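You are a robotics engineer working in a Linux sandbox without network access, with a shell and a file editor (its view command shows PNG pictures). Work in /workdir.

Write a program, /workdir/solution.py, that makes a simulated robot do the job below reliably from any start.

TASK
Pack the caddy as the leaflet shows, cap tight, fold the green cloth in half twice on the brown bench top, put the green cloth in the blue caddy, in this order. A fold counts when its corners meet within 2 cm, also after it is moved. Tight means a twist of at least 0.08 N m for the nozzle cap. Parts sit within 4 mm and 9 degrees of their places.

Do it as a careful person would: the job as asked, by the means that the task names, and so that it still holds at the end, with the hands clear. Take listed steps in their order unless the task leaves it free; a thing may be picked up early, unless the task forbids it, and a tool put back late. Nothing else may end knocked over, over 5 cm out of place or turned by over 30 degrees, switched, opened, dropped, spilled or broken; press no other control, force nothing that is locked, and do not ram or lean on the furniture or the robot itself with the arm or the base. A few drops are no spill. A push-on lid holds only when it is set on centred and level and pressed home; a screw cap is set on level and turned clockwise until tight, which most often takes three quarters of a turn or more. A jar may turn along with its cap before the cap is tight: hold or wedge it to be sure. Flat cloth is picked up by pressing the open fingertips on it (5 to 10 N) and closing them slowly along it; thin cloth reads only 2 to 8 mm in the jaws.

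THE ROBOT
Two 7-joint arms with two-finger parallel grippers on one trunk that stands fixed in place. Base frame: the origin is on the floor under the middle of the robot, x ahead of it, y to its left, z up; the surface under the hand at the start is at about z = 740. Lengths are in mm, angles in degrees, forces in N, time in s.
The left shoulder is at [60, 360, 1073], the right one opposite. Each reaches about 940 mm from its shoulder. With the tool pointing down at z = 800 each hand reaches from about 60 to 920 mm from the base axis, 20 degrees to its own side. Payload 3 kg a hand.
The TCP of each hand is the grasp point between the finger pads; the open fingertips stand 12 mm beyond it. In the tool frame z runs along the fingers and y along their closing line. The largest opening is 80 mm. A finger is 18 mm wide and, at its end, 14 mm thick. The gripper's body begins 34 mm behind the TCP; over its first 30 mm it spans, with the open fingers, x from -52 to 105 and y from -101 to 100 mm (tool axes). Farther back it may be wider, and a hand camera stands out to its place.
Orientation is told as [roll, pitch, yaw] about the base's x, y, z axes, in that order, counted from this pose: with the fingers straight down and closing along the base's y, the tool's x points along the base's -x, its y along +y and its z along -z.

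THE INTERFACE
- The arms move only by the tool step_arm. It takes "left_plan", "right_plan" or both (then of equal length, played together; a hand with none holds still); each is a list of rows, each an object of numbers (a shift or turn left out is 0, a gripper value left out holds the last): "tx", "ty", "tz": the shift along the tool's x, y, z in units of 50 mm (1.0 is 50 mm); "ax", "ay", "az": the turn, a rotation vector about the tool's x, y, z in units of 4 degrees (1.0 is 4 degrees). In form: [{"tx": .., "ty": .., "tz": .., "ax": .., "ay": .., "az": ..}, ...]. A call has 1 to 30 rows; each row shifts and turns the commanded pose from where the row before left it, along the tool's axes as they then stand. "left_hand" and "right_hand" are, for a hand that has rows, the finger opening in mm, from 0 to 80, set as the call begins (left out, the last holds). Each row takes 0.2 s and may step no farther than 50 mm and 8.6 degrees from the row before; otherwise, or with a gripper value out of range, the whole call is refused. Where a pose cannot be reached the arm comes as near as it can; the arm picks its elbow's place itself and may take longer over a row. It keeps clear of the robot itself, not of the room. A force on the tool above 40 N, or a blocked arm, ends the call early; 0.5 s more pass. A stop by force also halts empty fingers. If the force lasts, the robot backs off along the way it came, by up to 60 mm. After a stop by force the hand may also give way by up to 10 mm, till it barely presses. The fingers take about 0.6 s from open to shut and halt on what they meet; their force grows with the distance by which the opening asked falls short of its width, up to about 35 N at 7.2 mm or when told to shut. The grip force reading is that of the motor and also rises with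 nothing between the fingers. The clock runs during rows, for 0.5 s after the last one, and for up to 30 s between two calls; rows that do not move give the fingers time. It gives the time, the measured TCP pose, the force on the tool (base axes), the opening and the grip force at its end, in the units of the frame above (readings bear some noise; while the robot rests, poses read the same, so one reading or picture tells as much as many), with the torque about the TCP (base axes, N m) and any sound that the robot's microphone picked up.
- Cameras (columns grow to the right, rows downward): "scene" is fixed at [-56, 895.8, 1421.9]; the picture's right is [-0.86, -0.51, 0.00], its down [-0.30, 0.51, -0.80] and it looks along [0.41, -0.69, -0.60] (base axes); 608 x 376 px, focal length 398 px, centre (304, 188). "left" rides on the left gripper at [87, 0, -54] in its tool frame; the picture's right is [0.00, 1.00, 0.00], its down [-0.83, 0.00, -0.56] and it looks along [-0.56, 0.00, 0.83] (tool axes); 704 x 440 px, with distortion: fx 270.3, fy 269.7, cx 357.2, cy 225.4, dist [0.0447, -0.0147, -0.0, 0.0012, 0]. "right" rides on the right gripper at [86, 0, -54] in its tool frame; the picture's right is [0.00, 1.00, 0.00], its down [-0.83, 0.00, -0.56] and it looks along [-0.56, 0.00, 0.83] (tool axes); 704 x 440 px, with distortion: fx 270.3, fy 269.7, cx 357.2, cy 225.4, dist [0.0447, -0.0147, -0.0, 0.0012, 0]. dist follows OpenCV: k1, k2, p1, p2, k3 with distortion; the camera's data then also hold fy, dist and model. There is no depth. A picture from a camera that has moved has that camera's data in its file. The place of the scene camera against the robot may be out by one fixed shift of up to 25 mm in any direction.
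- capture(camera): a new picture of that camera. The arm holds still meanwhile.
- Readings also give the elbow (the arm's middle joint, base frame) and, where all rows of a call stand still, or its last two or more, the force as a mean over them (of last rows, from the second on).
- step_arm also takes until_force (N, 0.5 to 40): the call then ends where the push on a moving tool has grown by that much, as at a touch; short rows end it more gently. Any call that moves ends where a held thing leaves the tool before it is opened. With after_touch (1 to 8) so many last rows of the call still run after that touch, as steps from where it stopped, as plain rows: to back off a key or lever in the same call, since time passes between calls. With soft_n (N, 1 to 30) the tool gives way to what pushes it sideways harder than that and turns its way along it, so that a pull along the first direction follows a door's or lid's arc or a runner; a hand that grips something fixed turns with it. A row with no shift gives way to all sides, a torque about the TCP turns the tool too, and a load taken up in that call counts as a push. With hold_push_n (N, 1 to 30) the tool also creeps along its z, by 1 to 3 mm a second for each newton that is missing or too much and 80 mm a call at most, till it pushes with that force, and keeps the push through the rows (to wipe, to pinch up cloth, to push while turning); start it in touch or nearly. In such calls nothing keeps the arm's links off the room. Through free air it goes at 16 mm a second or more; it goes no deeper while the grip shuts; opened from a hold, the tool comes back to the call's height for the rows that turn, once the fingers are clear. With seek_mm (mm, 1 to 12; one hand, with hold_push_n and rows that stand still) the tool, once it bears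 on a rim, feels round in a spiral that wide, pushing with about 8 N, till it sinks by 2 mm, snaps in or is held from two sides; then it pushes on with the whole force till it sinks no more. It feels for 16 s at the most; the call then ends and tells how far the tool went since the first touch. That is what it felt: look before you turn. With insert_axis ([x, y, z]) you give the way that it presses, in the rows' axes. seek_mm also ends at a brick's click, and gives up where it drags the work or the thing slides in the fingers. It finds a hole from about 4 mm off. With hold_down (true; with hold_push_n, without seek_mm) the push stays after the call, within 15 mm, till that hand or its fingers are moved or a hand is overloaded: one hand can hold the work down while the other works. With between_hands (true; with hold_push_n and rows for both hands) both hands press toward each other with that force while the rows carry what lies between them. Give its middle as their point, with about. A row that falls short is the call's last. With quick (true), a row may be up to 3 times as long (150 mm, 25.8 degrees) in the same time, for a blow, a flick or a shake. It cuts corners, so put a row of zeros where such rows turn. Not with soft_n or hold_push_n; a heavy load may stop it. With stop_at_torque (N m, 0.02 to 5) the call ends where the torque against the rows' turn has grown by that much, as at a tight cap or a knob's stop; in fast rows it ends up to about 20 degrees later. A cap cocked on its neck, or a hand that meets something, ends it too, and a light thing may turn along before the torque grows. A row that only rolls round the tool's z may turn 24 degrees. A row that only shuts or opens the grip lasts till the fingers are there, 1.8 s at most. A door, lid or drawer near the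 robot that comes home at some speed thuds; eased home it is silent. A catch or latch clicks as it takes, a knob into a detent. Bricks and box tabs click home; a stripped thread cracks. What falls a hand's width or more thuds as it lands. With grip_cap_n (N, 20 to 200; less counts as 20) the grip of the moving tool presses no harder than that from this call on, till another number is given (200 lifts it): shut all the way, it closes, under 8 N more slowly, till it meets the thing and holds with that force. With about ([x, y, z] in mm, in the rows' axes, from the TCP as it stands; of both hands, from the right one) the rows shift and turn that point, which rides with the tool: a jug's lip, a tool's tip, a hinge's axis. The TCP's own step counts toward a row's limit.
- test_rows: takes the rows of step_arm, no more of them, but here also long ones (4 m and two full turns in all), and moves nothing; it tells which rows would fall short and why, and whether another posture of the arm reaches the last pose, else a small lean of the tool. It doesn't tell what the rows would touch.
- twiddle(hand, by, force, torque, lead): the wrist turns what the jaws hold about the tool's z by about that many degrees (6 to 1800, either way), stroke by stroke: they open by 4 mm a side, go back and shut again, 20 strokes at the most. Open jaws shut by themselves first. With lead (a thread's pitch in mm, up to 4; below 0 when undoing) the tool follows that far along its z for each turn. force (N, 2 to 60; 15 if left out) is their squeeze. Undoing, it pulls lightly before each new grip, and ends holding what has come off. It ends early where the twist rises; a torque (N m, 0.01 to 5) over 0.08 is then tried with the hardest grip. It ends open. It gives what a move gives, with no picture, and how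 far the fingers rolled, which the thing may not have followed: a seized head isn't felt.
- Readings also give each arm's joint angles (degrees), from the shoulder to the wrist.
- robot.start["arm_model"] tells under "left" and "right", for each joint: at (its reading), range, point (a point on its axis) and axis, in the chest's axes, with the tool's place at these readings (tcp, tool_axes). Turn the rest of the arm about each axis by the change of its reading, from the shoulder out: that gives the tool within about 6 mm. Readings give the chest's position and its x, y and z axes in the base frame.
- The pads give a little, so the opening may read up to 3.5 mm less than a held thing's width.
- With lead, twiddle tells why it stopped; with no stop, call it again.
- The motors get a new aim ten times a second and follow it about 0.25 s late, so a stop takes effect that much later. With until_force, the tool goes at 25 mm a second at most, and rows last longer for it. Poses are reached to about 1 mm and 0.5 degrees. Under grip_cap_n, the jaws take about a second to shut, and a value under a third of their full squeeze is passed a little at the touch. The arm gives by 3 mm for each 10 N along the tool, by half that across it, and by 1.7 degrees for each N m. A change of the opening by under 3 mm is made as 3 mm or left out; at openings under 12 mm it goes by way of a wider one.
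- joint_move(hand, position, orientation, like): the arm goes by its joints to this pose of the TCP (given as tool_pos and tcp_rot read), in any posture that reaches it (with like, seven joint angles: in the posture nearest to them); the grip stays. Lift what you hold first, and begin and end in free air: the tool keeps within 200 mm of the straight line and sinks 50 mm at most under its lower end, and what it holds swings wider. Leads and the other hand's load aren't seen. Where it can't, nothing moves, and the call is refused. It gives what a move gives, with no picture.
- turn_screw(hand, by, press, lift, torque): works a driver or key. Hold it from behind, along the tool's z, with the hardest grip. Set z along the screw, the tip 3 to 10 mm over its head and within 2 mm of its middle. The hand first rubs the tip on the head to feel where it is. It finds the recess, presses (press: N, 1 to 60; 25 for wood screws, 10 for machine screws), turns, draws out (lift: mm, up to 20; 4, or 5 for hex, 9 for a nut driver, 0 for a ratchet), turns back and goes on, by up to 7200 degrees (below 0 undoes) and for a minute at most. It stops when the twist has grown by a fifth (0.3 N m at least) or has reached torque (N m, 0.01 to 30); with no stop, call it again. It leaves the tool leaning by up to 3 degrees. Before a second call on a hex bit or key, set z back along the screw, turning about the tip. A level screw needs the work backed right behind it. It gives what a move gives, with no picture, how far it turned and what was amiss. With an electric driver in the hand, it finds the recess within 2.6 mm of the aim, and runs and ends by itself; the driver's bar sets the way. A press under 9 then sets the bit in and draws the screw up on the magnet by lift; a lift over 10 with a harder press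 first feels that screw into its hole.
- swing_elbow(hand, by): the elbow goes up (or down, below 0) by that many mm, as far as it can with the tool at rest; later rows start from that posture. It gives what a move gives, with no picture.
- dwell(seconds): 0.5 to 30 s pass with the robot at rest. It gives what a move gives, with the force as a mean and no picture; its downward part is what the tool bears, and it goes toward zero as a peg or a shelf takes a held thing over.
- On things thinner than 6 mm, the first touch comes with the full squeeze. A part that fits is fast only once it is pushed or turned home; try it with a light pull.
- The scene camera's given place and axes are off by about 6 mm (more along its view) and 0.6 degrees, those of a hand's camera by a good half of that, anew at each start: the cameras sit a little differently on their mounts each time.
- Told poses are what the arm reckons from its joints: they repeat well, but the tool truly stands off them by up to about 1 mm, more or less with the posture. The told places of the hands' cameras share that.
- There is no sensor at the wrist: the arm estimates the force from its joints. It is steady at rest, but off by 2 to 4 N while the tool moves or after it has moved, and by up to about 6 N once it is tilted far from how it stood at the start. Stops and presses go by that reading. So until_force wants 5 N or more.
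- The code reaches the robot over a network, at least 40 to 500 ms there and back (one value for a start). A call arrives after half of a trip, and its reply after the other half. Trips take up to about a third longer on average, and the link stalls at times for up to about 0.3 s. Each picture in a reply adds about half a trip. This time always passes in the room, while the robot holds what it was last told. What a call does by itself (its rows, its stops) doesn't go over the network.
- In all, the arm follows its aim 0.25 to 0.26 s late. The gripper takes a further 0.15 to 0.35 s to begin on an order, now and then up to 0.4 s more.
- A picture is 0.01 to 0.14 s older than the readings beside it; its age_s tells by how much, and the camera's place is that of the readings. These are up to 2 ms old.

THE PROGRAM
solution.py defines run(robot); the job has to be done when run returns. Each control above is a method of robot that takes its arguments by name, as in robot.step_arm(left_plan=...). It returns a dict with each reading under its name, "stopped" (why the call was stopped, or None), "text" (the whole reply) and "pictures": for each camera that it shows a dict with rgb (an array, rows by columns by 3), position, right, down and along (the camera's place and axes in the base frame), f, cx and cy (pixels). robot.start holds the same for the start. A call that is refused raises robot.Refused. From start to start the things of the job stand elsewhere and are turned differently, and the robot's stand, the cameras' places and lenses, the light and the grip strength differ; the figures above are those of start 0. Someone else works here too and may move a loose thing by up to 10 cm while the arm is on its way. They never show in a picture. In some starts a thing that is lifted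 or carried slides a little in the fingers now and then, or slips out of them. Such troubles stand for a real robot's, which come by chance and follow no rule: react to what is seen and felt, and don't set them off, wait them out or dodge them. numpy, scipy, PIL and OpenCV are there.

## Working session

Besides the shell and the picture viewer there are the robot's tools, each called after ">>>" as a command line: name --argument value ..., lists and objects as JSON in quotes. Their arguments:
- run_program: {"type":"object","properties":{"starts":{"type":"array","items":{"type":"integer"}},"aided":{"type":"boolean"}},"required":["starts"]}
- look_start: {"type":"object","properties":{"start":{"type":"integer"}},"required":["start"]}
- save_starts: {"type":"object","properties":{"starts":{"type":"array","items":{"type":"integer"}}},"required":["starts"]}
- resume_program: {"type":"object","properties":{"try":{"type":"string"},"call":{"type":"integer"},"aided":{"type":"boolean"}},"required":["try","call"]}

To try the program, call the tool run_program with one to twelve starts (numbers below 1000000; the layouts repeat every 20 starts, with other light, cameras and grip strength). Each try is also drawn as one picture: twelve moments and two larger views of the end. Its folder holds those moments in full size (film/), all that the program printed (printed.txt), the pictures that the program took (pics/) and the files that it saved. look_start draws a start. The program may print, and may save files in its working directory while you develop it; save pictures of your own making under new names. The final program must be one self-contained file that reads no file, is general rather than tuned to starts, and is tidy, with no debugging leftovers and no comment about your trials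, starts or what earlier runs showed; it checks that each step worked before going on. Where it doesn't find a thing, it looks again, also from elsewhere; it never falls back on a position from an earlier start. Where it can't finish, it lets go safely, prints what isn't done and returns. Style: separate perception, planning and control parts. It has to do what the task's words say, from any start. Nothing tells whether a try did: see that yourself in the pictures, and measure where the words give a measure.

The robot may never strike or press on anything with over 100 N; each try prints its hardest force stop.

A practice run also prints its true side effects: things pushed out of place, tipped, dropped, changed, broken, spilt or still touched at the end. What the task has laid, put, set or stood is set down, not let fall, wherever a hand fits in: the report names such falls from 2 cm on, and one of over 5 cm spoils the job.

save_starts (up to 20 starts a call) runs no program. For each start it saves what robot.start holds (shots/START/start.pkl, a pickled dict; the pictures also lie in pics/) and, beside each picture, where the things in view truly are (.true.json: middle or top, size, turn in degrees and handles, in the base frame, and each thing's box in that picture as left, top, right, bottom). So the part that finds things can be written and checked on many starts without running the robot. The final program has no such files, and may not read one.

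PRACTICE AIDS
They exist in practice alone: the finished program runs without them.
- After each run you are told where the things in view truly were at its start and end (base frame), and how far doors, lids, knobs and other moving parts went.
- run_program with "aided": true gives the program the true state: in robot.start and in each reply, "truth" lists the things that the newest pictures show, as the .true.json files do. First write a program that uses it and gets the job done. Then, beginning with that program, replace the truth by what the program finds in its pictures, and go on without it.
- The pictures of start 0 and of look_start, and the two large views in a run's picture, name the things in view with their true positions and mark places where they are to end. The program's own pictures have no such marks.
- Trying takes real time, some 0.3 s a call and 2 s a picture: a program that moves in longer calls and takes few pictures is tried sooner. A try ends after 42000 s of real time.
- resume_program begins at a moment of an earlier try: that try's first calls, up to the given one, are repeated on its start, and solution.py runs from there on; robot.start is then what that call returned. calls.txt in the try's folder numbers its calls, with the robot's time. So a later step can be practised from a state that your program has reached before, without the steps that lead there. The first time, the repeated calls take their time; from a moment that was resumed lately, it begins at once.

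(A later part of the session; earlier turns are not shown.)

```bash
cd /workdir; mkdir -p dev; cat > dev/m1.py <<'E'
import cv2, numpy as np, json, pickle
for cam in ['scene','right','left']:
  for part in range(2):
    ims=[cv2.imread(f'shots/{s}/pics/000_{cam}.png') for s in range(part*10,part*10+10)]
    for s,im in zip(range(part*10,part*10+10),ims): cv2.putText(im,str(s),(5,25),0,0.9,(0,255,255),2)
    ims+= [np.zeros_like(ims[0])]*2
    m=np.vstack([np.hstack(ims[i*3:i*3+3]) for i in range(4)])
    cv2.imwrite(f'dev/m_{cam}{part}.png',m)
for s in range(20):
    t=json.load(open(f'shots/{s}/pics/000_scene.true.json'))['things']
    for c in ['left','right']:
        for x in json.load(open(f'shots/{s}/pics/000_{c}.true.json'))['things']:
            if not any(y['name']==x['name'] and y.get('centre')==x.get('centre') for y in t): t.append(x)
    d=pickle.load(open(f'shots/{s}/start.pkl','rb'))
    print('=====',s,d['left_tool_pos'],d['right_tool_pos'],d['chest position'],d['chest axes'][0],d['pictures']['scene']['position'])
    for x in t:
        print('  ',x['name'],x.get('centre',x.get('top')),x.get('size'),x.get('yaw'),x.get('tilt'),x.get('corners',''))
E
python3 dev/m1.py
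```

```text
===== 0 [530.6, 158.5, 1014.9] [571.1, -269.8, 1029.4] [0.2, 0.1, 1073.0] [1.0, 0.0004, 0.0] [ -56.   895.8 1421.9]
   square bottle [741.0, -323.0, 795.0] [44.0, 44.0, 110.0] -169.0 0 
   round brush [453.0, -270.0, 808.0] [22.0, 22.0, 126.0] -90.0 0 
   flat pencil [407.0, -270.0, 806.0] [14.0, 8.0, 122.0] -90.0 0 
   clamp pad [301.0, -324.0, 770.0] [40.0, 12.0, 60.0] -11.0 0 
   clamp pad [604.0, -280.0, 770.0] [40.0, 12.0, 60.0] -74.0 0 
   nozzle cap [601.0, -163.0, 755.0] [30.0, 30.0, 40.0] -84.0 90 
   green cloth [484.0, 323.0, 741.0] None None None [[262.0, 192.0, 741.0], [662.0, 142.0, 741.0], [698.0, 462.0, 741.0], [299.0, 512.0, 741.0]]
   brown bench top [595.0, 135.0, 740.0] [900.0, 680.0] -90.0 None 
   blue caddy [420.0, -25.0, 746.0] [214.0, 250.0] -90.0 None 
   tip block [563.0, -390.0, 760.0] [51.0, 137.0, 40.0] -90.0 0 
   root block [578.0, -465.0, 757.0] [20.0, 167.0, 34.0] -90.0 0 
   green rib [371.0, -372.0, 761.0] [6.0, 155.0, 34.0] -90.0 0 
   blue caddy [420.0, -60.0, 761.0] [296.0, 262.0, 42.0] -90.0 0 
   leaflet [793.0, -24.0, 873.0] [420.0, 193.0, 265.0] -90.0 0 
   black rib [366.0, -409.0, 761.0] [6.0, 144.0, 34.0] -90.0 0 
   hinge bracket [548.0, -520.0, 754.0] [18.0, 76.0, 28.0] -90.0 0 
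===== 1 [511.9, 149.4, 1010.0] [543.5, -314.8, 1074.5] [0.0, -0.1, 1073.0] [1.0, 0.0, 0.0] [ 318.9  206.6 1946.2]
   square bottle [778.0, -301.0, 795.0] [44.0, 44.0, 110.0] -111.0 0 
   round brush [603.0, -320.0, 808.0] [22.0, 22.0, 126.0] -90.0 0 
   flat pencil [557.0, -320.0, 806.0] [14.0, 8.0, 122.0] -90.0 0 
   clamp pad [699.0, -323.0, 770.0] [40.0, 12.0, 60.0] 32.0 0 
   clamp pad [458.0, -361.0, 770.0] [40.0, 12.0, 60.0] -160.0 0 
   nozzle cap [800.0, -199.0, 755.0] [30.0, 30.0, 40.0] -70.0 90 
   green cloth [635.0, 307.0, 741.0] None None None [[418.0, 458.0, 741.0], [441.0, 138.0, 741.0], [843.0, 162.0, 741.0], [820.0, 482.0, 741.0]]
   brown bench top [745.0, 85.0, 740.0] [900.0, 680.0] -90.0 None 
   blue caddy [570.0, -75.0, 746.0] [214.0, 250.0] -90.0 None 
   green rib [521.0, -422.0, 761.0] [6.0, 155.0, 34.0] -90.0 0 
   black rib [516.0, -459.0, 761.0] [6.0, 144.0, 34.0] -90.0 0 
   red rib [526.0, -496.0, 761.0] [6.0, 165.0, 34.0] -90.0 0 
   blue caddy [570.0, -110.0, 761.0] [296.0, 262.0, 42.0] -90.0 0 
   tip block [712.0, -441.0, 760.0] [51.0, 137.0, 40.0] -90.0 0 
   blue rib [519.0, -533.0, 761.0] [6.0, 149.0, 34.0] -90.0 0 
   white rib [514.0, -570.0, 761.0] [6.0, 139.0, 34.0] -90.0 0 
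===== 2 [534.0, 122.3, 1050.3] [561.8, -336.9, 1009.7] [0.1, -0.1, 1072.9] [1.0, 0.0004, 0.0] [ 346.1 -513.5 1774.1]
   square bottle [754.0, -295.0, 795.0] [44.0, 44.0, 110.0] 16.0 0 
   round brush [603.0, -320.0, 808.0] [22.0, 22.0, 126.0] -90.0 0 
   flat pencil [557.0, -320.0, 806.0] [14.0, 8.0, 122.0] -90.0 0 
   clamp pad [512.0, -320.0, 775.0] [40.0, 12.0, 60.0] -90.0 0 
   clamp pad [468.0, -372.0, 770.0] [40.0, 12.0, 60.0] 146.0 0 
   nozzle cap [837.0, -209.0, 755.0] [30.0, 30.0, 40.0] 55.0 90 
   green cloth [640.0, 284.0, 741.0] None None None [[424.0, 145.0, 741.0], [825.0, 110.0, 741.0], [848.0, 431.0, 741.0], [447.0, 465.0, 741.0]]
   brown bench top [745.0, 85.0, 740.0] [900.0, 680.0] -90.0 None 
   blue caddy [570.0, -75.0, 746.0] [214.0, 250.0] -90.0 None 
   green rib [521.0, -422.0, 761.0] [6.0, 155.0, 34.0] -90.0 0 
   black rib [516.0, -459.0, 761.0] [6.0, 144.0, 34.0] -90.0 0 
   red rib [527.0, -496.0, 761.0] [6.0, 165.0, 34.0] -90.0 0 
   tip block [713.0, -440.0, 760.0] [51.0, 137.0, 40.0] -90.0 0 
   blue caddy [570.0, -110.0, 761.0] [296.0, 262.0, 42.0] -90.0 0 
   blue rib [519.0, -533.0, 761.0] [6.0, 149.0, 34.0] -90.0 0 
   white rib [514.0, -570.0, 761.0] [6.0, 139.0, 34.0] -90.0 0 
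===== 3 [582.6, 154.5, 1017.8] [474.5, -274.0, 1044.7] [-0.1, -0.2, 1073.1] [1.0, 0.0, 0.0] [ 299.2  284.3 1946.2]
   square bottle [709.0, -182.0, 795.0] [44.0, 44.0, 110.0] 178.0 0 
   round brush [553.0, -320.0, 808.0] [22.0, 22.0, 126.0] -90.0 0 
   flat pencil [507.0, -320.0, 806.0] [14.0, 8.0, 122.0] -90.0 0 
   clamp pad [523.0, -282.0, 770.0] [40.0, 12.0, 60.0] 5.0 0 
   clamp pad [417.0, -320.0, 775.0] [40.0, 12.0, 60.0] -90.0 0 
   nozzle cap [757.0, -294.0, 755.0] [30.0, 30.0, 40.0] -111.0 90 
   green cloth [595.0, 295.0, 741.0] None None None [[363.0, 421.0, 741.0], [421.0, 105.0, 741.0], [818.0, 174.0, 741.0], [759.0, 490.0, 741.0]]
   brown bench top [695.0, 85.0, 740.0] [900.0, 680.0] -90.0 None 
   blue caddy [520.0, -75.0, 746.0] [214.0, 250.0] -90.0 None 
   green rib [471.0, -422.0, 761.0] [6.0, 155.0, 34.0] -90.0 0 
   blue caddy [520.0, -110.0, 761.0] [296.0, 262.0, 42.0] -90.0 0 
   black rib [466.0, -459.0, 761.0] [6.0, 144.0, 34.0] -90.0 0 
   red rib [476.0, -496.0, 761.0] [6.0, 165.0, 34.0] -90.0 0 
   tip block [662.0, -441.0, 760.0] [51.0, 137.0, 40.0] -90.0 0 
   blue rib [469.0, -533.0, 761.0] [6.0, 149.0, 34.0] -90.0 0 
   white rib [464.0, -570.0, 761.0] [6.0, 139.0, 34.0] -90.0 0 
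===== 4 [606.4, 103.6, 1034.8] [607.7, -309.5, 998.6] [-0.2, 0.0, 1073.1] [1.0, 0.0004, 0.0] [  299.  -1008.2  1095.4]
   square bottle [689.0, -250.0, 795.0] [44.0, 44.0, 110.0] 81.0 0 
   round brush [503.0, -370.0, 808.0] [22.0, 22.0, 126.0] -90.0 0 
   flat pencil [457.0, -370.0, 806.0] [14.0, 8.0, 122.0] -90.0 0 
   clamp pad [427.0, -416.0, 770.0] [40.0, 12.0, 60.0] -167.0 0 
   clamp pad [551.0, -407.0, 770.0] [40.0, 12.0, 60.0] -173.0 0 
   nozzle cap [646.0, -338.0, 755.0] [30.0, 30.0, 40.0] 26.0 90 
   green cloth [557.0, 244.0, 741.0] None None None [[333.0, 118.0, 741.0], [731.0, 60.0, 741.0], [774.0, 379.0, 741.0], [375.0, 436.0, 741.0]]
   brown bench top [645.0, 35.0, 740.0] [900.0, 680.0] -90.0 None 
   blue caddy [470.0, -125.0, 746.0] [214.0, 250.0] -90.0 None 
   tip block [613.0, -490.0, 760.0] [51.0, 137.0, 40.0] -90.0 0 
   blue caddy [470.0, -160.0, 761.0] [296.0, 262.0, 42.0] -90.0 0 
   leaflet [861.0, -191.0, 873.0] [420.0, 193.0, 265.0] -92.0 0 
   green rib [421.0, -472.0, 761.0] [6.0, 155.0, 34.0] -90.0 0 
   root block [628.0, -565.0, 757.0] [20.0, 167.0, 34.0] -90.0 0 
   black rib [416.0, -509.0, 761.0] [6.0, 144.0, 34.0] -90.0 0 
   red rib [427.0, -546.0, 761.0] [6.0, 165.0, 34.0] -90.0 0 
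===== 5 [544.9, 157.5, 1001.5] [433.4, -311.8, 992.9] [0.0, -0.0, 1072.8] [1.0, 0.0004, 0.0] [-184.3 -862.9 2320.9]
   square bottle [686.0, -365.0, 795.0] [44.0, 44.0, 110.0] -167.0 0 
   round brush [553.0, -370.0, 808.0] [22.0, 22.0, 126.0] -90.0 0 
   flat pencil [507.0, -370.0, 806.0] [14.0, 8.0, 122.0] -90.0 0 
   clamp pad [735.0, -253.0, 770.0] [40.0, 12.0, 60.0] 56.0 0 
   clamp pad [360.0, -320.0, 770.0] [40.0, 12.0, 60.0] -119.0 0 
   nozzle cap [609.0, -365.0, 755.0] [30.0, 30.0, 40.0] -21.0 90 
   green cloth [602.0, 249.0, 741.0] None None None [[359.0, 354.0, 741.0], [446.0, 45.0, 741.0], [835.0, 148.0, 741.0], [748.0, 458.0, 741.0]]
   brown bench top [695.0, 35.0, 740.0] [900.0, 680.0] -90.0 None 
   blue caddy [520.0, -125.0, 746.0] [214.0, 250.0] -90.0 None 
   blue caddy [520.0, -160.0, 761.0] [296.0, 262.0, 42.0] -90.0 0 
   green rib [471.0, -472.0, 761.0] [6.0, 155.0, 34.0] -90.0 0 
   black rib [466.0, -509.0, 761.0] [6.0, 144.0, 34.0] -90.0 0 
   red rib [477.0, -546.0, 761.0] [6.0, 165.0, 34.0] -90.0 0 
   blue rib [469.0, -583.0, 761.0] [6.0, 149.0, 34.0] -90.0 0 
   tip block [663.0, -490.0, 760.0] [51.0, 137.0, 40.0] -90.0 0 
   white rib [464.0, -620.0, 761.0] [6.0, 139.0, 34.0] -90.0 0 
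===== 6 [621.7, 276.0, 1074.9] [608.2, -317.8, 1061.6] [-0.0, -0.0, 1072.8] [1.0, 0.0004, 0.0] [ 213.1  -26.3 1905.3]
   square bottle [671.0, -266.0, 795.0] [44.0, 44.0, 110.0] 62.0 0 
   round brush [553.0, -270.0, 808.0] [22.0, 22.0, 126.0] -90.0 0 
   flat pencil [507.0, -270.0, 806.0] [14.0, 8.0, 122.0] -90.0 0 
   clamp pad [760.0, -288.0, 770.0] [40.0, 12.0, 60.0] -23.0 0 
   clamp pad [562.0, -349.0, 746.0] [40.0, 12.0, 60.0] 22.0 90 
   nozzle cap [749.0, -201.0, 755.0] [30.0, 30.0, 40.0] -135.0 90 
   green cloth [571.0, 364.0, 741.0] None None None [[349.0, 234.0, 741.0], [748.0, 183.0, 741.0], [785.0, 502.0, 741.0], [386.0, 553.0, 741.0]]
   brown bench top [695.0, 135.0, 740.0] [900.0, 680.0] -90.0 None 
   blue caddy [520.0, -25.0, 746.0] [214.0, 250.0] -90.0 None 
   tip block [663.0, -390.0, 760.0] [51.0, 137.0, 40.0] -90.0 0 
   green rib [471.0, -372.0, 761.0] [6.0, 155.0, 34.0] -90.0 0 
   root block [678.0, -465.0, 757.0] [20.0, 167.0, 34.0] -90.0 0 
   black rib [466.0, -409.0, 761.0] [6.0, 144.0, 34.0] -90.0 0 
   red rib [477.0, -446.0, 761.0] [6.0, 165.0, 34.0] -90.0 0 
   blue rib [469.0, -483.0, 761.0] [6.0, 149.0, 34.0] -90.0 0 
   hinge bracket [648.0, -520.0, 754.0] [18.0, 76.0, 28.0] -90.0 0 
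===== 7 [481.1, 63.8, 999.1] [442.2, -326.0, 993.9] [-0.0, 0.1, 1073.0] [1.0, 0.0004, 0.0] [ -137.7 -1218.6  1309.6]
   square bottle [681.0, -424.0, 795.0] [44.0, 44.0, 110.0] -179.0 0 
   round brush [503.0, -420.0, 808.0] [22.0, 22.0, 126.0] -90.0 0 
   flat pencil [457.0, -420.0, 806.0] [14.0, 8.0, 122.0] -90.0 0 
   clamp pad [312.0, -386.0, 770.0] [40.0, 12.0, 60.0] -76.0 0 
   clamp pad [664.0, -269.0, 770.0] [40.0, 12.0, 60.0] 138.0 0 
   nozzle cap [662.0, -332.0, 755.0] [30.0, 30.0, 40.0] -161.0 90 
   green cloth [566.0, 160.0, 741.0] None None None [[352.0, 316.0, 741.0], [369.0, -5.0, 741.0], [771.0, 11.0, 741.0], [755.0, 332.0, 741.0]]
   brown bench top [645.0, -15.0, 740.0] [900.0, 680.0] -90.0 None 
   blue caddy [470.0, -175.0, 746.0] [214.0, 250.0] -90.0 None 
   blue caddy [470.0, -210.0, 761.0] [296.0, 262.0, 42.0] -90.0 0 
   green rib [421.0, -522.0, 761.0] [6.0, 155.0, 34.0] -90.0 0 
   black rib [416.0, -559.0, 761.0] [6.0, 144.0, 34.0] -90.0 0 
   red rib [427.0, -596.0, 761.0] [6.0, 165.0, 34.0] -90.0 0 
   tip block [613.0, -540.0, 760.0] [51.0, 137.0, 40.0] -90.0 0 
   blue rib [419.0, -633.0, 761.0] [6.0, 149.0, 34.0] -90.0 0 
   root block [628.0, -615.0, 757.0] [20.0, 167.0, 34.0] -90.0 0 
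===== 8 [511.0, 126.4, 1000.4] [446.7, -287.0, 1040.0] [-0.1, -0.0, 1073.1] [1.0, 0.0, 0.0] [ 281.5  365.5 1922.1]
   square bottle [622.0, -328.0, 795.0] [44.0, 44.0, 110.0] 139.0 0 
   round brush [553.0, -320.0, 808.0] [22.0, 22.0, 126.0] -90.0 0 
   flat pencil [507.0, -320.0, 806.0] [14.0, 8.0, 122.0] -90.0 0 
   clamp pad [462.0, -320.0, 775.0] [40.0, 12.0, 60.0] -90.0 0 
   clamp pad [417.0, -320.0, 775.0] [40.0, 12.0, 60.0] -90.0 0 
   nozzle cap [703.0, -309.0, 755.0] [30.0, 30.0, 40.0] -151.0 90 
   green cloth [591.0, 295.0, 741.0] None None None [[380.0, 455.0, 741.0], [391.0, 133.0, 741.0], [793.0, 142.0, 741.0], [783.0, 463.0, 741.0]]
   brown bench top [695.0, 85.0, 740.0] [900.0, 680.0] -90.0 None 
   blue caddy [520.0, -75.0, 746.0] [214.0, 250.0] -90.0 None 
   green rib [471.0, -422.0, 761.0] [6.0, 155.0, 34.0] -90.0 0 
   blue caddy [520.0, -110.0, 761.0] [296.0, 262.0, 42.0] -90.0 0 
   black rib [466.0, -459.0, 761.0] [6.0, 144.0, 34.0] -90.0 0 
   red rib [476.0, -496.0, 761.0] [6.0, 165.0, 34.0] -90.0 0 
   blue rib [469.0, -533.0, 761.0] [6.0, 149.0, 34.0] -90.0 0 
   tip block [662.0, -441.0, 760.0] [51.0, 137.0, 40.0] -90.0 0 
   white rib [464.0, -570.0, 761.0] [6.0, 139.0, 34.0] -90.0 0 
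===== 9 [408.6, 39.6, 1075.4] [288.0, -712.4, 1029.1] [0.1, 0.0, 1073.0] [1.0, 0.0004, 0.0] [ 308.  -389.6 1928.6]
   square bottle [748.0, -346.0, 795.0] [44.0, 44.0, 110.0] 155.0 0 
   round brush [553.0, -420.0, 808.0] [22.0, 22.0, 126.0] -90.0 0 
   flat pencil [507.0, -420.0, 806.0] [14.0, 8.0, 122.0] -90.0 0 
   clamp pad [674.0, -438.0, 770.0] [40.0, 12.0, 60.0] 41.0 0 
   clamp pad [361.0, -397.0, 770.0] [40.0, 12.0, 60.0] 22.0 0 
   nozzle cap [616.0, -399.0, 755.0] [30.0, 30.0, 40.0] -90.0 90 
   green cloth [574.0, 139.0, 741.0] None None None [[356.0, 2.0, 741.0], [757.0, -37.0, 741.0], [784.0, 284.0, 741.0], [383.0, 322.0, 741.0]]
   brown bench top [695.0, -15.0, 740.0] [900.0, 680.0] -90.0 None 
   blue caddy [520.0, -175.0, 746.0] [214.0, 250.0] -90.0 None 
   white rib [464.0, -670.0, 761.0] [6.0, 139.0, 34.0] -90.0 0 
   yellow rib [474.0, -707.0, 761.0] [6.0, 160.0, 34.0] -90.0 0 
   blue rib [469.0, -633.0, 761.0] [6.0, 149.0, 34.0] -90.0 0 
   red rib [477.0, -596.0, 761.0] [6.0, 165.0, 34.0] -90.0 0 
   black rib [466.0, -559.0, 761.0] [6.0, 144.0, 34.0] -90.0 0 
   green rib [471.0, -522.0, 761.0] [6.0, 155.0, 34.0] -90.0 0 
   main spar [395.0, -950.0, 758.0] [340.0, 9.0, 28.0] -90.0 0 
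===== 10 [408.6, 38.1, 1052.2] [393.9, -348.6, 1077.7] [-0.1, -0.1, 1072.8] [1.0, 0.0004, 0.0] [ 211.    55.3 2276.3]
   square bottle [793.0, -409.0, 795.0] [44.0, 44.0, 110.0] -164.0 0 
   round brush [603.0, -420.0, 808.0] [22.0, 22.0, 126.0] -90.0 0 
   flat pencil [557.0, -420.0, 806.0] [14.0, 8.0, 122.0] -90.0 0 
   clamp pad [431.0, -381.0, 770.0] [40.0, 12.0, 60.0] 11.0 0 
   clamp pad [415.0, -442.0, 770.0] [40.0, 12.0, 60.0] -144.0 0 
   nozzle cap [712.0, -468.0, 755.0] [30.0, 30.0, 40.0] 66.0 90 
   green cloth [608.0, 156.0, 741.0] None None None [[399.0, 318.0, 741.0], [406.0, -4.0, 741.0], [809.0, 1.0, 741.0], [801.0, 322.0, 741.0]]
   brown bench top [745.0, -15.0, 740.0] [900.0, 680.0] -90.0 None 
   blue caddy [570.0, -175.0, 746.0] [214.0, 250.0] -90.0 None 
   green rib [521.0, -522.0, 761.0] [6.0, 155.0, 34.0] -90.0 0 
   blue caddy [570.0, -210.0, 761.0] [296.0, 262.0, 42.0] -90.0 0 
   black rib [516.0, -559.0, 761.0] [6.0, 144.0, 34.0] -90.0 0 
   red rib [527.0, -596.0, 761.0] [6.0, 165.0, 34.0] -90.0 0 
   blue rib [519.0, -633.0, 761.0] [6.0, 149.0, 34.0] -90.0 0 
===== 11 [620.0, 115.2, 1091.5] [520.4, -321.5, 1048.9] [0.1, 0.0, 1073.2] [1.0, 0.0004, 0.0] [ 186.7  324.7 2238.8]
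   square bottle [789.0, -412.0, 795.0] [44.0, 44.0, 110.0] -131.0 0 
   round brush [603.0, -420.0, 808.0] [22.0, 22.0, 126.0] -90.0 0 
   flat pencil [557.0, -420.0, 806.0] [14.0, 8.0, 122.0] -90.0 0 
   clamp pad [716.0, -398.0, 770.0] [40.0, 12.0, 60.0] -13.0 0 
   clamp pad [436.0, -386.0, 770.0] [40.0, 12.0, 60.0] 10.0 0 
   nozzle cap [751.0, -323.0, 755.0] [30.0, 30.0, 40.0] 134.0 90 
   green cloth [611.0, 158.0, 741.0] None None None [[400.0, 317.0, 741.0], [411.0, -4.0, 741.0], [813.0, 5.0, 741.0], [802.0, 327.0, 741.0]]
   brown bench top [745.0, -15.0, 740.0] [900.0, 680.0] -90.0 None 
   blue caddy [570.0, -175.0, 746.0] [214.0, 250.0] -90.0 None 
   blue caddy [570.0, -210.0, 761.0] [296.0, 262.0, 42.0] -90.0 0 
   green rib [521.0, -522.0, 761.0] [6.0, 155.0, 34.0] -90.0 0 
   black rib [516.0, -559.0, 761.0] [6.0, 144.0, 34.0] -90.0 0 
   red rib [527.0, -596.0, 761.0] [6.0, 165.0, 34.0] -90.0 0 
   tip block [713.0, -540.0, 760.0] [51.0, 137.0, 40.0] -90.0 0 
   blue rib [519.0, -633.0, 761.0] [6.0, 149.0, 34.0] -90.0 0 
===== 12 [526.2, 137.7, 1072.0] [549.8, -369.2, 1038.7] [-0.1, -0.1, 1072.9] [1.0, 0.0004, 0.0] [  83.6  146.2 2277.6]
   square bottle [652.0, -299.0, 795.0] [44.0, 44.0, 110.0] 121.0 0 
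   round brush [503.0, -320.0, 808.0] [22.0, 22.0, 126.0] -90.0 0 
   flat pencil [457.0, -320.0, 806.0] [14.0, 8.0, 122.0] -90.0 0 
   clamp pad [412.0, -320.0, 775.0] [40.0, 12.0, 60.0] -90.0 0 
   clamp pad [367.0, -320.0, 775.0] [40.0, 12.0, 60.0] -90.0 0 
   nozzle cap [657.0, -205.0, 755.0] [30.0, 30.0, 40.0] -156.0 90 
   green cloth [537.0, 325.0, 741.0] None None None [[314.0, 196.0, 741.0], [713.0, 143.0, 741.0], [752.0, 462.0, 741.0], [353.0, 515.0, 741.0]]
   brown bench top [645.0, 85.0, 740.0] [900.0, 680.0] -90.0 None 
   blue caddy [470.0, -75.0, 746.0] [214.0, 250.0] -90.0 None 
   tip block [613.0, -440.0, 760.0] [51.0, 137.0, 40.0] -90.0 0 
   green rib [421.0, -422.0, 761.0] [6.0, 155.0, 34.0] -90.0 0 
   black rib [416.0, -459.0, 761.0] [6.0, 144.0, 34.0] -90.0 0 
   root block [628.0, -515.0, 757.0] [20.0, 167.0, 34.0] -90.0 0 
   red rib [427.0, -496.0, 761.0] [6.0, 165.0, 34.0] -90.0 0 
   blue rib [419.0, -533.0, 761.0] [6.0, 149.0, 34.0] -90.0 0 
   hinge bracket [598.0, -570.0, 754.0] [18.0, 76.0, 28.0] -90.0 0 
===== 13 [646.9, 163.4, 1067.0] [518.6, -271.8, 1008.6] [0.1, -0.1, 1072.9] [1.0, 0.0004, 0.0] [ 114.9 -704.3 1517.6]
   square bottle [729.0, -360.0, 795.0] [44.0, 44.0, 110.0] -165.0 0 
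   round brush [603.0, -370.0, 808.0] [22.0, 22.0, 126.0] -90.0 0 
   flat pencil [557.0, -370.0, 806.0] [14.0, 8.0, 122.0] -90.0 0 
   clamp pad [746.0, -229.0, 770.0] [40.0, 12.0, 60.0] -59.0 0 
   clamp pad [546.0, -420.0, 770.0] [40.0, 12.0, 60.0] -79.0 0 
   nozzle cap [815.0, -379.0, 755.0] [30.0, 30.0, 40.0] -36.0 90 
   green cloth [689.0, 227.0, 741.0] None None None [[484.0, 394.0, 741.0], [483.0, 72.0, 741.0], [886.0, 67.0, 741.0], [885.0, 389.0, 741.0]]
   brown bench top [745.0, 35.0, 740.0] [900.0, 680.0] -90.0 None 
   blue caddy [570.0, -125.0, 746.0] [214.0, 250.0] -90.0 None 
   blue caddy [570.0, -160.0, 761.0] [296.0, 262.0, 42.0] -90.0 0 
   green rib [521.0, -472.0, 761.0] [6.0, 155.0, 34.0] -90.0 0 
   black rib [516.0, -509.0, 761.0] [6.0, 144.0, 34.0] -90.0 0 
   red rib [527.0, -546.0, 761.0] [6.0, 165.0, 34.0] -90.0 0 
   tip block [713.0, -490.0, 760.0] [51.0, 137.0, 40.0] -90.0 0 
   blue rib [519.0, -583.0, 761.0] [6.0, 149.0, 34.0] -90.0 0 
   white rib [514.0, -620.0, 761.0] [6.0, 139.0, 34.0] -90.0 0 
===== 14 [604.4, 112.2, 1070.3] [579.1, -287.2, 983.7] [0.0, 0.1, 1073.1] [1.0, 0.0, 0.0] [  -5.9 -968.2 1675.2]
   square bottle [821.0, -323.0, 795.0] [44.0, 44.0, 110.0] -71.0 0 
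   round brush [653.0, -370.0, 808.0] [22.0, 22.0, 126.0] -90.0 0 
   flat pencil [607.0, -370.0, 806.0] [14.0, 8.0, 122.0] -90.0 0 
   clamp pad [641.0, -409.0, 770.0] [40.0, 12.0, 60.0] 3.0 0 
   clamp pad [469.0, -349.0, 770.0] [40.0, 12.0, 60.0] 117.0 0 
   nozzle cap [748.0, -378.0, 755.0] [30.0, 30.0, 40.0] -21.0 90 
   green cloth [668.0, 198.0, 741.0] None None None [[449.0, 62.0, 741.0], [850.0, 21.0, 741.0], [879.0, 342.0, 741.0], [478.0, 382.0, 741.0]]
   brown bench top [795.0, 35.0, 740.0] [900.0, 680.0] -90.0 None 
   blue caddy [620.0, -125.0, 746.0] [214.0, 250.0] -90.0 None 
   blue caddy [620.0, -160.0, 761.0] [296.0, 262.0, 42.0] -90.0 0 
   green rib [571.0, -472.0, 761.0] [6.0, 155.0, 34.0] -90.0 0 
   black rib [566.0, -509.0, 761.0] [6.0, 144.0, 34.0] -90.0 0 
   red rib [576.0, -546.0, 761.0] [6.0, 165.0, 34.0] -90.0 0 
   tip block [762.0, -491.0, 760.0] [51.0, 137.0, 40.0] -90.0 0 
   blue rib [569.0, -583.0, 761.0] [6.0, 149.0, 34.0] -90.0 0 
   white rib [564.0, -620.0, 761.0] [6.0, 139.0, 34.0] -90.0 0 
===== 15 [602.0, 289.1, 1092.0] [463.4, -232.1, 1027.2] [0.1, -0.1, 1073.1] [1.0, 0.0004, 0.0] [ 282.3  304.6 1919.9]
   square bottle [729.0, -273.0, 795.0] [44.0, 44.0, 110.0] 113.0 0 
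   round brush [603.0, -270.0, 808.0] [22.0, 22.0, 126.0] -90.0 0 
   flat pencil [557.0, -270.0, 806.0] [14.0, 8.0, 122.0] -90.0 0 
   clamp pad [422.0, -254.0, 770.0] [40.0, 12.0, 60.0] -122.0 0 
   clamp pad [461.0, -320.0, 770.0] [40.0, 12.0, 60.0] -52.0 0 
   nozzle cap [793.0, -132.0, 755.0] [30.0, 30.0, 40.0] 25.0 90 
   green cloth [622.0, 318.0, 741.0] None None None [[398.0, 190.0, 741.0], [797.0, 135.0, 741.0], [838.0, 454.0, 741.0], [439.0, 509.0, 741.0]]
   brown bench top [745.0, 135.0, 740.0] [900.0, 680.0] -90.0 None 
   blue caddy [570.0, -25.0, 746.0] [214.0, 250.0] -90.0 None 
   green rib [521.0, -372.0, 761.0] [6.0, 155.0, 34.0] -90.0 0 
   blue caddy [570.0, -60.0, 761.0] [296.0, 262.0, 42.0] -90.0 0 
   black rib [516.0, -409.0, 761.0] [6.0, 144.0, 34.0] -90.0 0 
   red rib [527.0, -446.0, 761.0] [6.0, 165.0, 34.0] -90.0 0 
   blue rib [519.0, -483.0, 761.0] [6.0, 149.0, 34.0] -90.0 0 
   white rib [514.0, -520.0, 761.0] [6.0, 139.0, 34.0] -90.0 0 
   tip block [713.0, -390.0, 760.0] [51.0, 137.0, 40.0] -90.0 0 
===== 16 [606.4, 266.1, 1040.0] [584.3, -295.0, 991.9] [-0.0, 0.0, 1073.1] [1.0, 0.0004, 0.0] [ 174.5  133.7 1934.8]
   square bottle [673.0, -192.0, 795.0] [44.0, 44.0, 110.0] -25.0 0 
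   round brush [503.0, -320.0, 808.0] [22.0, 22.0, 126.0] -90.0 0 
   flat pencil [457.0, -320.0, 806.0] [14.0, 8.0, 122.0] -90.0 0 
   clamp pad [613.0, -337.0, 770.0] [40.0, 12.0, 60.0] -174.0 0 
   clamp pad [517.0, -368.0, 770.0] [40.0, 12.0, 60.0] -24.0 0 
   nozzle cap [699.0, -264.0, 755.0] [30.0, 30.0, 40.0] 116.0 90 
   green cloth [539.0, 328.0, 741.0] None None None [[309.0, 459.0, 741.0], [361.0, 142.0, 741.0], [759.0, 203.0, 741.0], [707.0, 520.0, 741.0]]
   brown bench top [645.0, 85.0, 740.0] [900.0, 680.0] -90.0 None 
   blue caddy [470.0, -75.0, 746.0] [214.0, 250.0] -90.0 None 
   tip block [613.0, -440.0, 760.0] [51.0, 137.0, 40.0] -90.0 0 
   blue caddy [470.0, -110.0, 761.0] [296.0, 262.0, 42.0] -90.0 0 
   green rib [421.0, -422.0, 761.0] [6.0, 155.0, 34.0] -90.0 0 
   root block [628.0, -515.0, 757.0] [20.0, 167.0, 34.0] -90.0 0 
   black rib [416.0, -459.0, 761.0] [6.0, 144.0, 34.0] -90.0 0 
   red rib [427.0, -496.0, 761.0] [6.0, 165.0, 34.0] -90.0 0 
   hinge bracket [598.0, -570.0, 754.0] [18.0, 76.0, 28.0] -90.0 0 
===== 17 [683.1, 116.7, 1009.2] [447.1, -350.9, 1034.7] [-0.0, 0.1, 1073.0] [1.0, 0.0004, 0.0] [ 281.  -879.2 1499.3]
   square bottle [722.0, -429.0, 795.0] [44.0, 44.0, 110.0] 172.0 0 
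   round brush [553.0, -420.0, 808.0] [22.0, 22.0, 126.0] -90.0 0 
   flat pencil [507.0, -420.0, 806.0] [14.0, 8.0, 122.0] -90.0 0 
   clamp pad [462.0, -420.0, 775.0] [40.0, 12.0, 60.0] -90.0 0 
   clamp pad [534.0, -463.0, 770.0] [40.0, 12.0, 60.0] -143.0 0 
   nozzle cap [638.0, -417.0, 755.0] [30.0, 30.0, 40.0] -26.0 90 
   green cloth [573.0, 176.0, 741.0] None None None [[347.0, 52.0, 741.0], [745.0, -10.0, 741.0], [791.0, 308.0, 741.0], [393.0, 370.0, 741.0]]
   brown bench top [695.0, -15.0, 740.0] [900.0, 680.0] -90.0 None 
   blue caddy [520.0, -175.0, 746.0] [214.0, 250.0] -90.0 None 
   blue caddy [520.0, -210.0, 761.0] [296.0, 262.0, 42.0] -90.0 0 
   green rib [471.0, -522.0, 761.0] [6.0, 155.0, 34.0] -90.0 0 
   black rib [466.0, -559.0, 761.0] [6.0, 144.0, 34.0] -90.0 0 
   red rib [477.0, -596.0, 761.0] [6.0, 165.0, 34.0] -90.0 0 
   blue rib [469.0, -633.0, 761.0] [6.0, 149.0, 34.0] -90.0 0 
   tip block [663.0, -540.0, 760.0] [51.0, 137.0, 40.0] -90.0 0 
   leaflet [898.0, -191.0, 873.0] [420.0, 193.0, 265.0] -88.0 0 
===== 18 [531.3, 222.0, 1082.8] [579.0, -306.1, 1034.4] [-0.0, -0.0, 1072.9] [1.0, 0.0004, 0.0] [  83.9  194.8 2276.5]
   square bottle [713.0, -265.0, 795.0] [44.0, 44.0, 110.0] -124.0 0 
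   round brush [503.0, -320.0, 808.0] [22.0, 22.0, 126.0] -90.0 0 
   flat pencil [457.0, -320.0, 806.0] [14.0, 8.0, 122.0] -90.0 0 
   clamp pad [543.0, -302.0, 770.0] [40.0, 12.0, 60.0] -109.0 0 
   clamp pad [324.0, -294.0, 770.0] [40.0, 12.0, 60.0] 119.0 0 
   nozzle cap [596.0, -339.0, 755.0] [30.0, 30.0, 40.0] -90.0 90 
   green cloth [567.0, 265.0, 741.0] None None None [[357.0, 425.0, 741.0], [366.0, 104.0, 741.0], [769.0, 111.0, 741.0], [759.0, 433.0, 741.0]]
   brown bench top [645.0, 85.0, 740.0] [900.0, 680.0] -90.0 None 
   blue caddy [470.0, -75.0, 746.0] [214.0, 250.0] -90.0 None 
   tip block [613.0, -440.0, 760.0] [51.0, 137.0, 40.0] -90.0 0 
   green rib [421.0, -422.0, 761.0] [6.0, 155.0, 34.0] -90.0 0 
   blue caddy [470.0, -110.0, 761.0] [296.0, 262.0, 42.0] -90.0 0 
   root block [628.0, -515.0, 757.0] [20.0, 167.0, 34.0] -90.0 0 
   black rib [416.0, -459.0, 761.0] [6.0, 144.0, 34.0] -90.0 0 
   red rib [427.0, -496.0, 761.0] [6.0, 165.0, 34.0] -90.0 0 
   leaflet [861.0, -145.0, 873.0] [420.0, 193.0, 265.0] -89.0 0 
===== 19 [479.3, 74.5, 990.4] [608.3, -331.4, 1027.9] [-0.1, 0.0, 1073.2] [1.0, 0.0004, 0.0] [ 249.1  177.  1927.5]
   square bottle [735.0, -358.0, 795.0] [44.0, 44.0, 110.0] -120.0 0 
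   round brush [553.0, -370.0, 808.0] [22.0, 22.0, 126.0] -90.0 0 
   flat pencil [507.0, -370.0, 806.0] [14.0, 8.0, 122.0] -90.0 0 
   clamp pad [727.0, -295.0, 770.0] [40.0, 12.0, 60.0] -18.0 0 
   clamp pad [383.0, -422.0, 770.0] [40.0, 12.0, 60.0] 156.0 0 
   nozzle cap [561.0, -421.0, 755.0] [30.0, 30.0, 40.0] -34.0 90 
   green cloth [621.0, 231.0, 741.0] None None None [[407.0, 387.0, 741.0], [424.0, 66.0, 741.0], [826.0, 82.0, 741.0], [810.0, 403.0, 741.0]]
   brown bench top [695.0, 35.0, 740.0] [900.0, 680.0] -90.0 None 
   blue caddy [520.0, -125.0, 746.0] [214.0, 250.0] -90.0 None 
   tip block [663.0, -490.0, 760.0] [51.0, 137.0, 40.0] -90.0 0 
   blue caddy [520.0, -160.0, 761.0] [296.0, 262.0, 42.0] -90.0 0 
   green rib [471.0, -472.0, 761.0] [6.0, 155.0, 34.0] -90.0 0 
   black rib [466.0, -509.0, 761.0] [6.0, 144.0, 34.0] -90.0 0 
   root block [678.0, -565.0, 757.0] [20.0, 167.0, 34.0] -90.0 0 
   red rib [477.0, -546.0, 761.0] [6.0, 165.0, 34.0] -90.0 0 
   leaflet [900.0, -183.0, 873.0] [420.0, 193.0, 265.0] -85.0 0 
```

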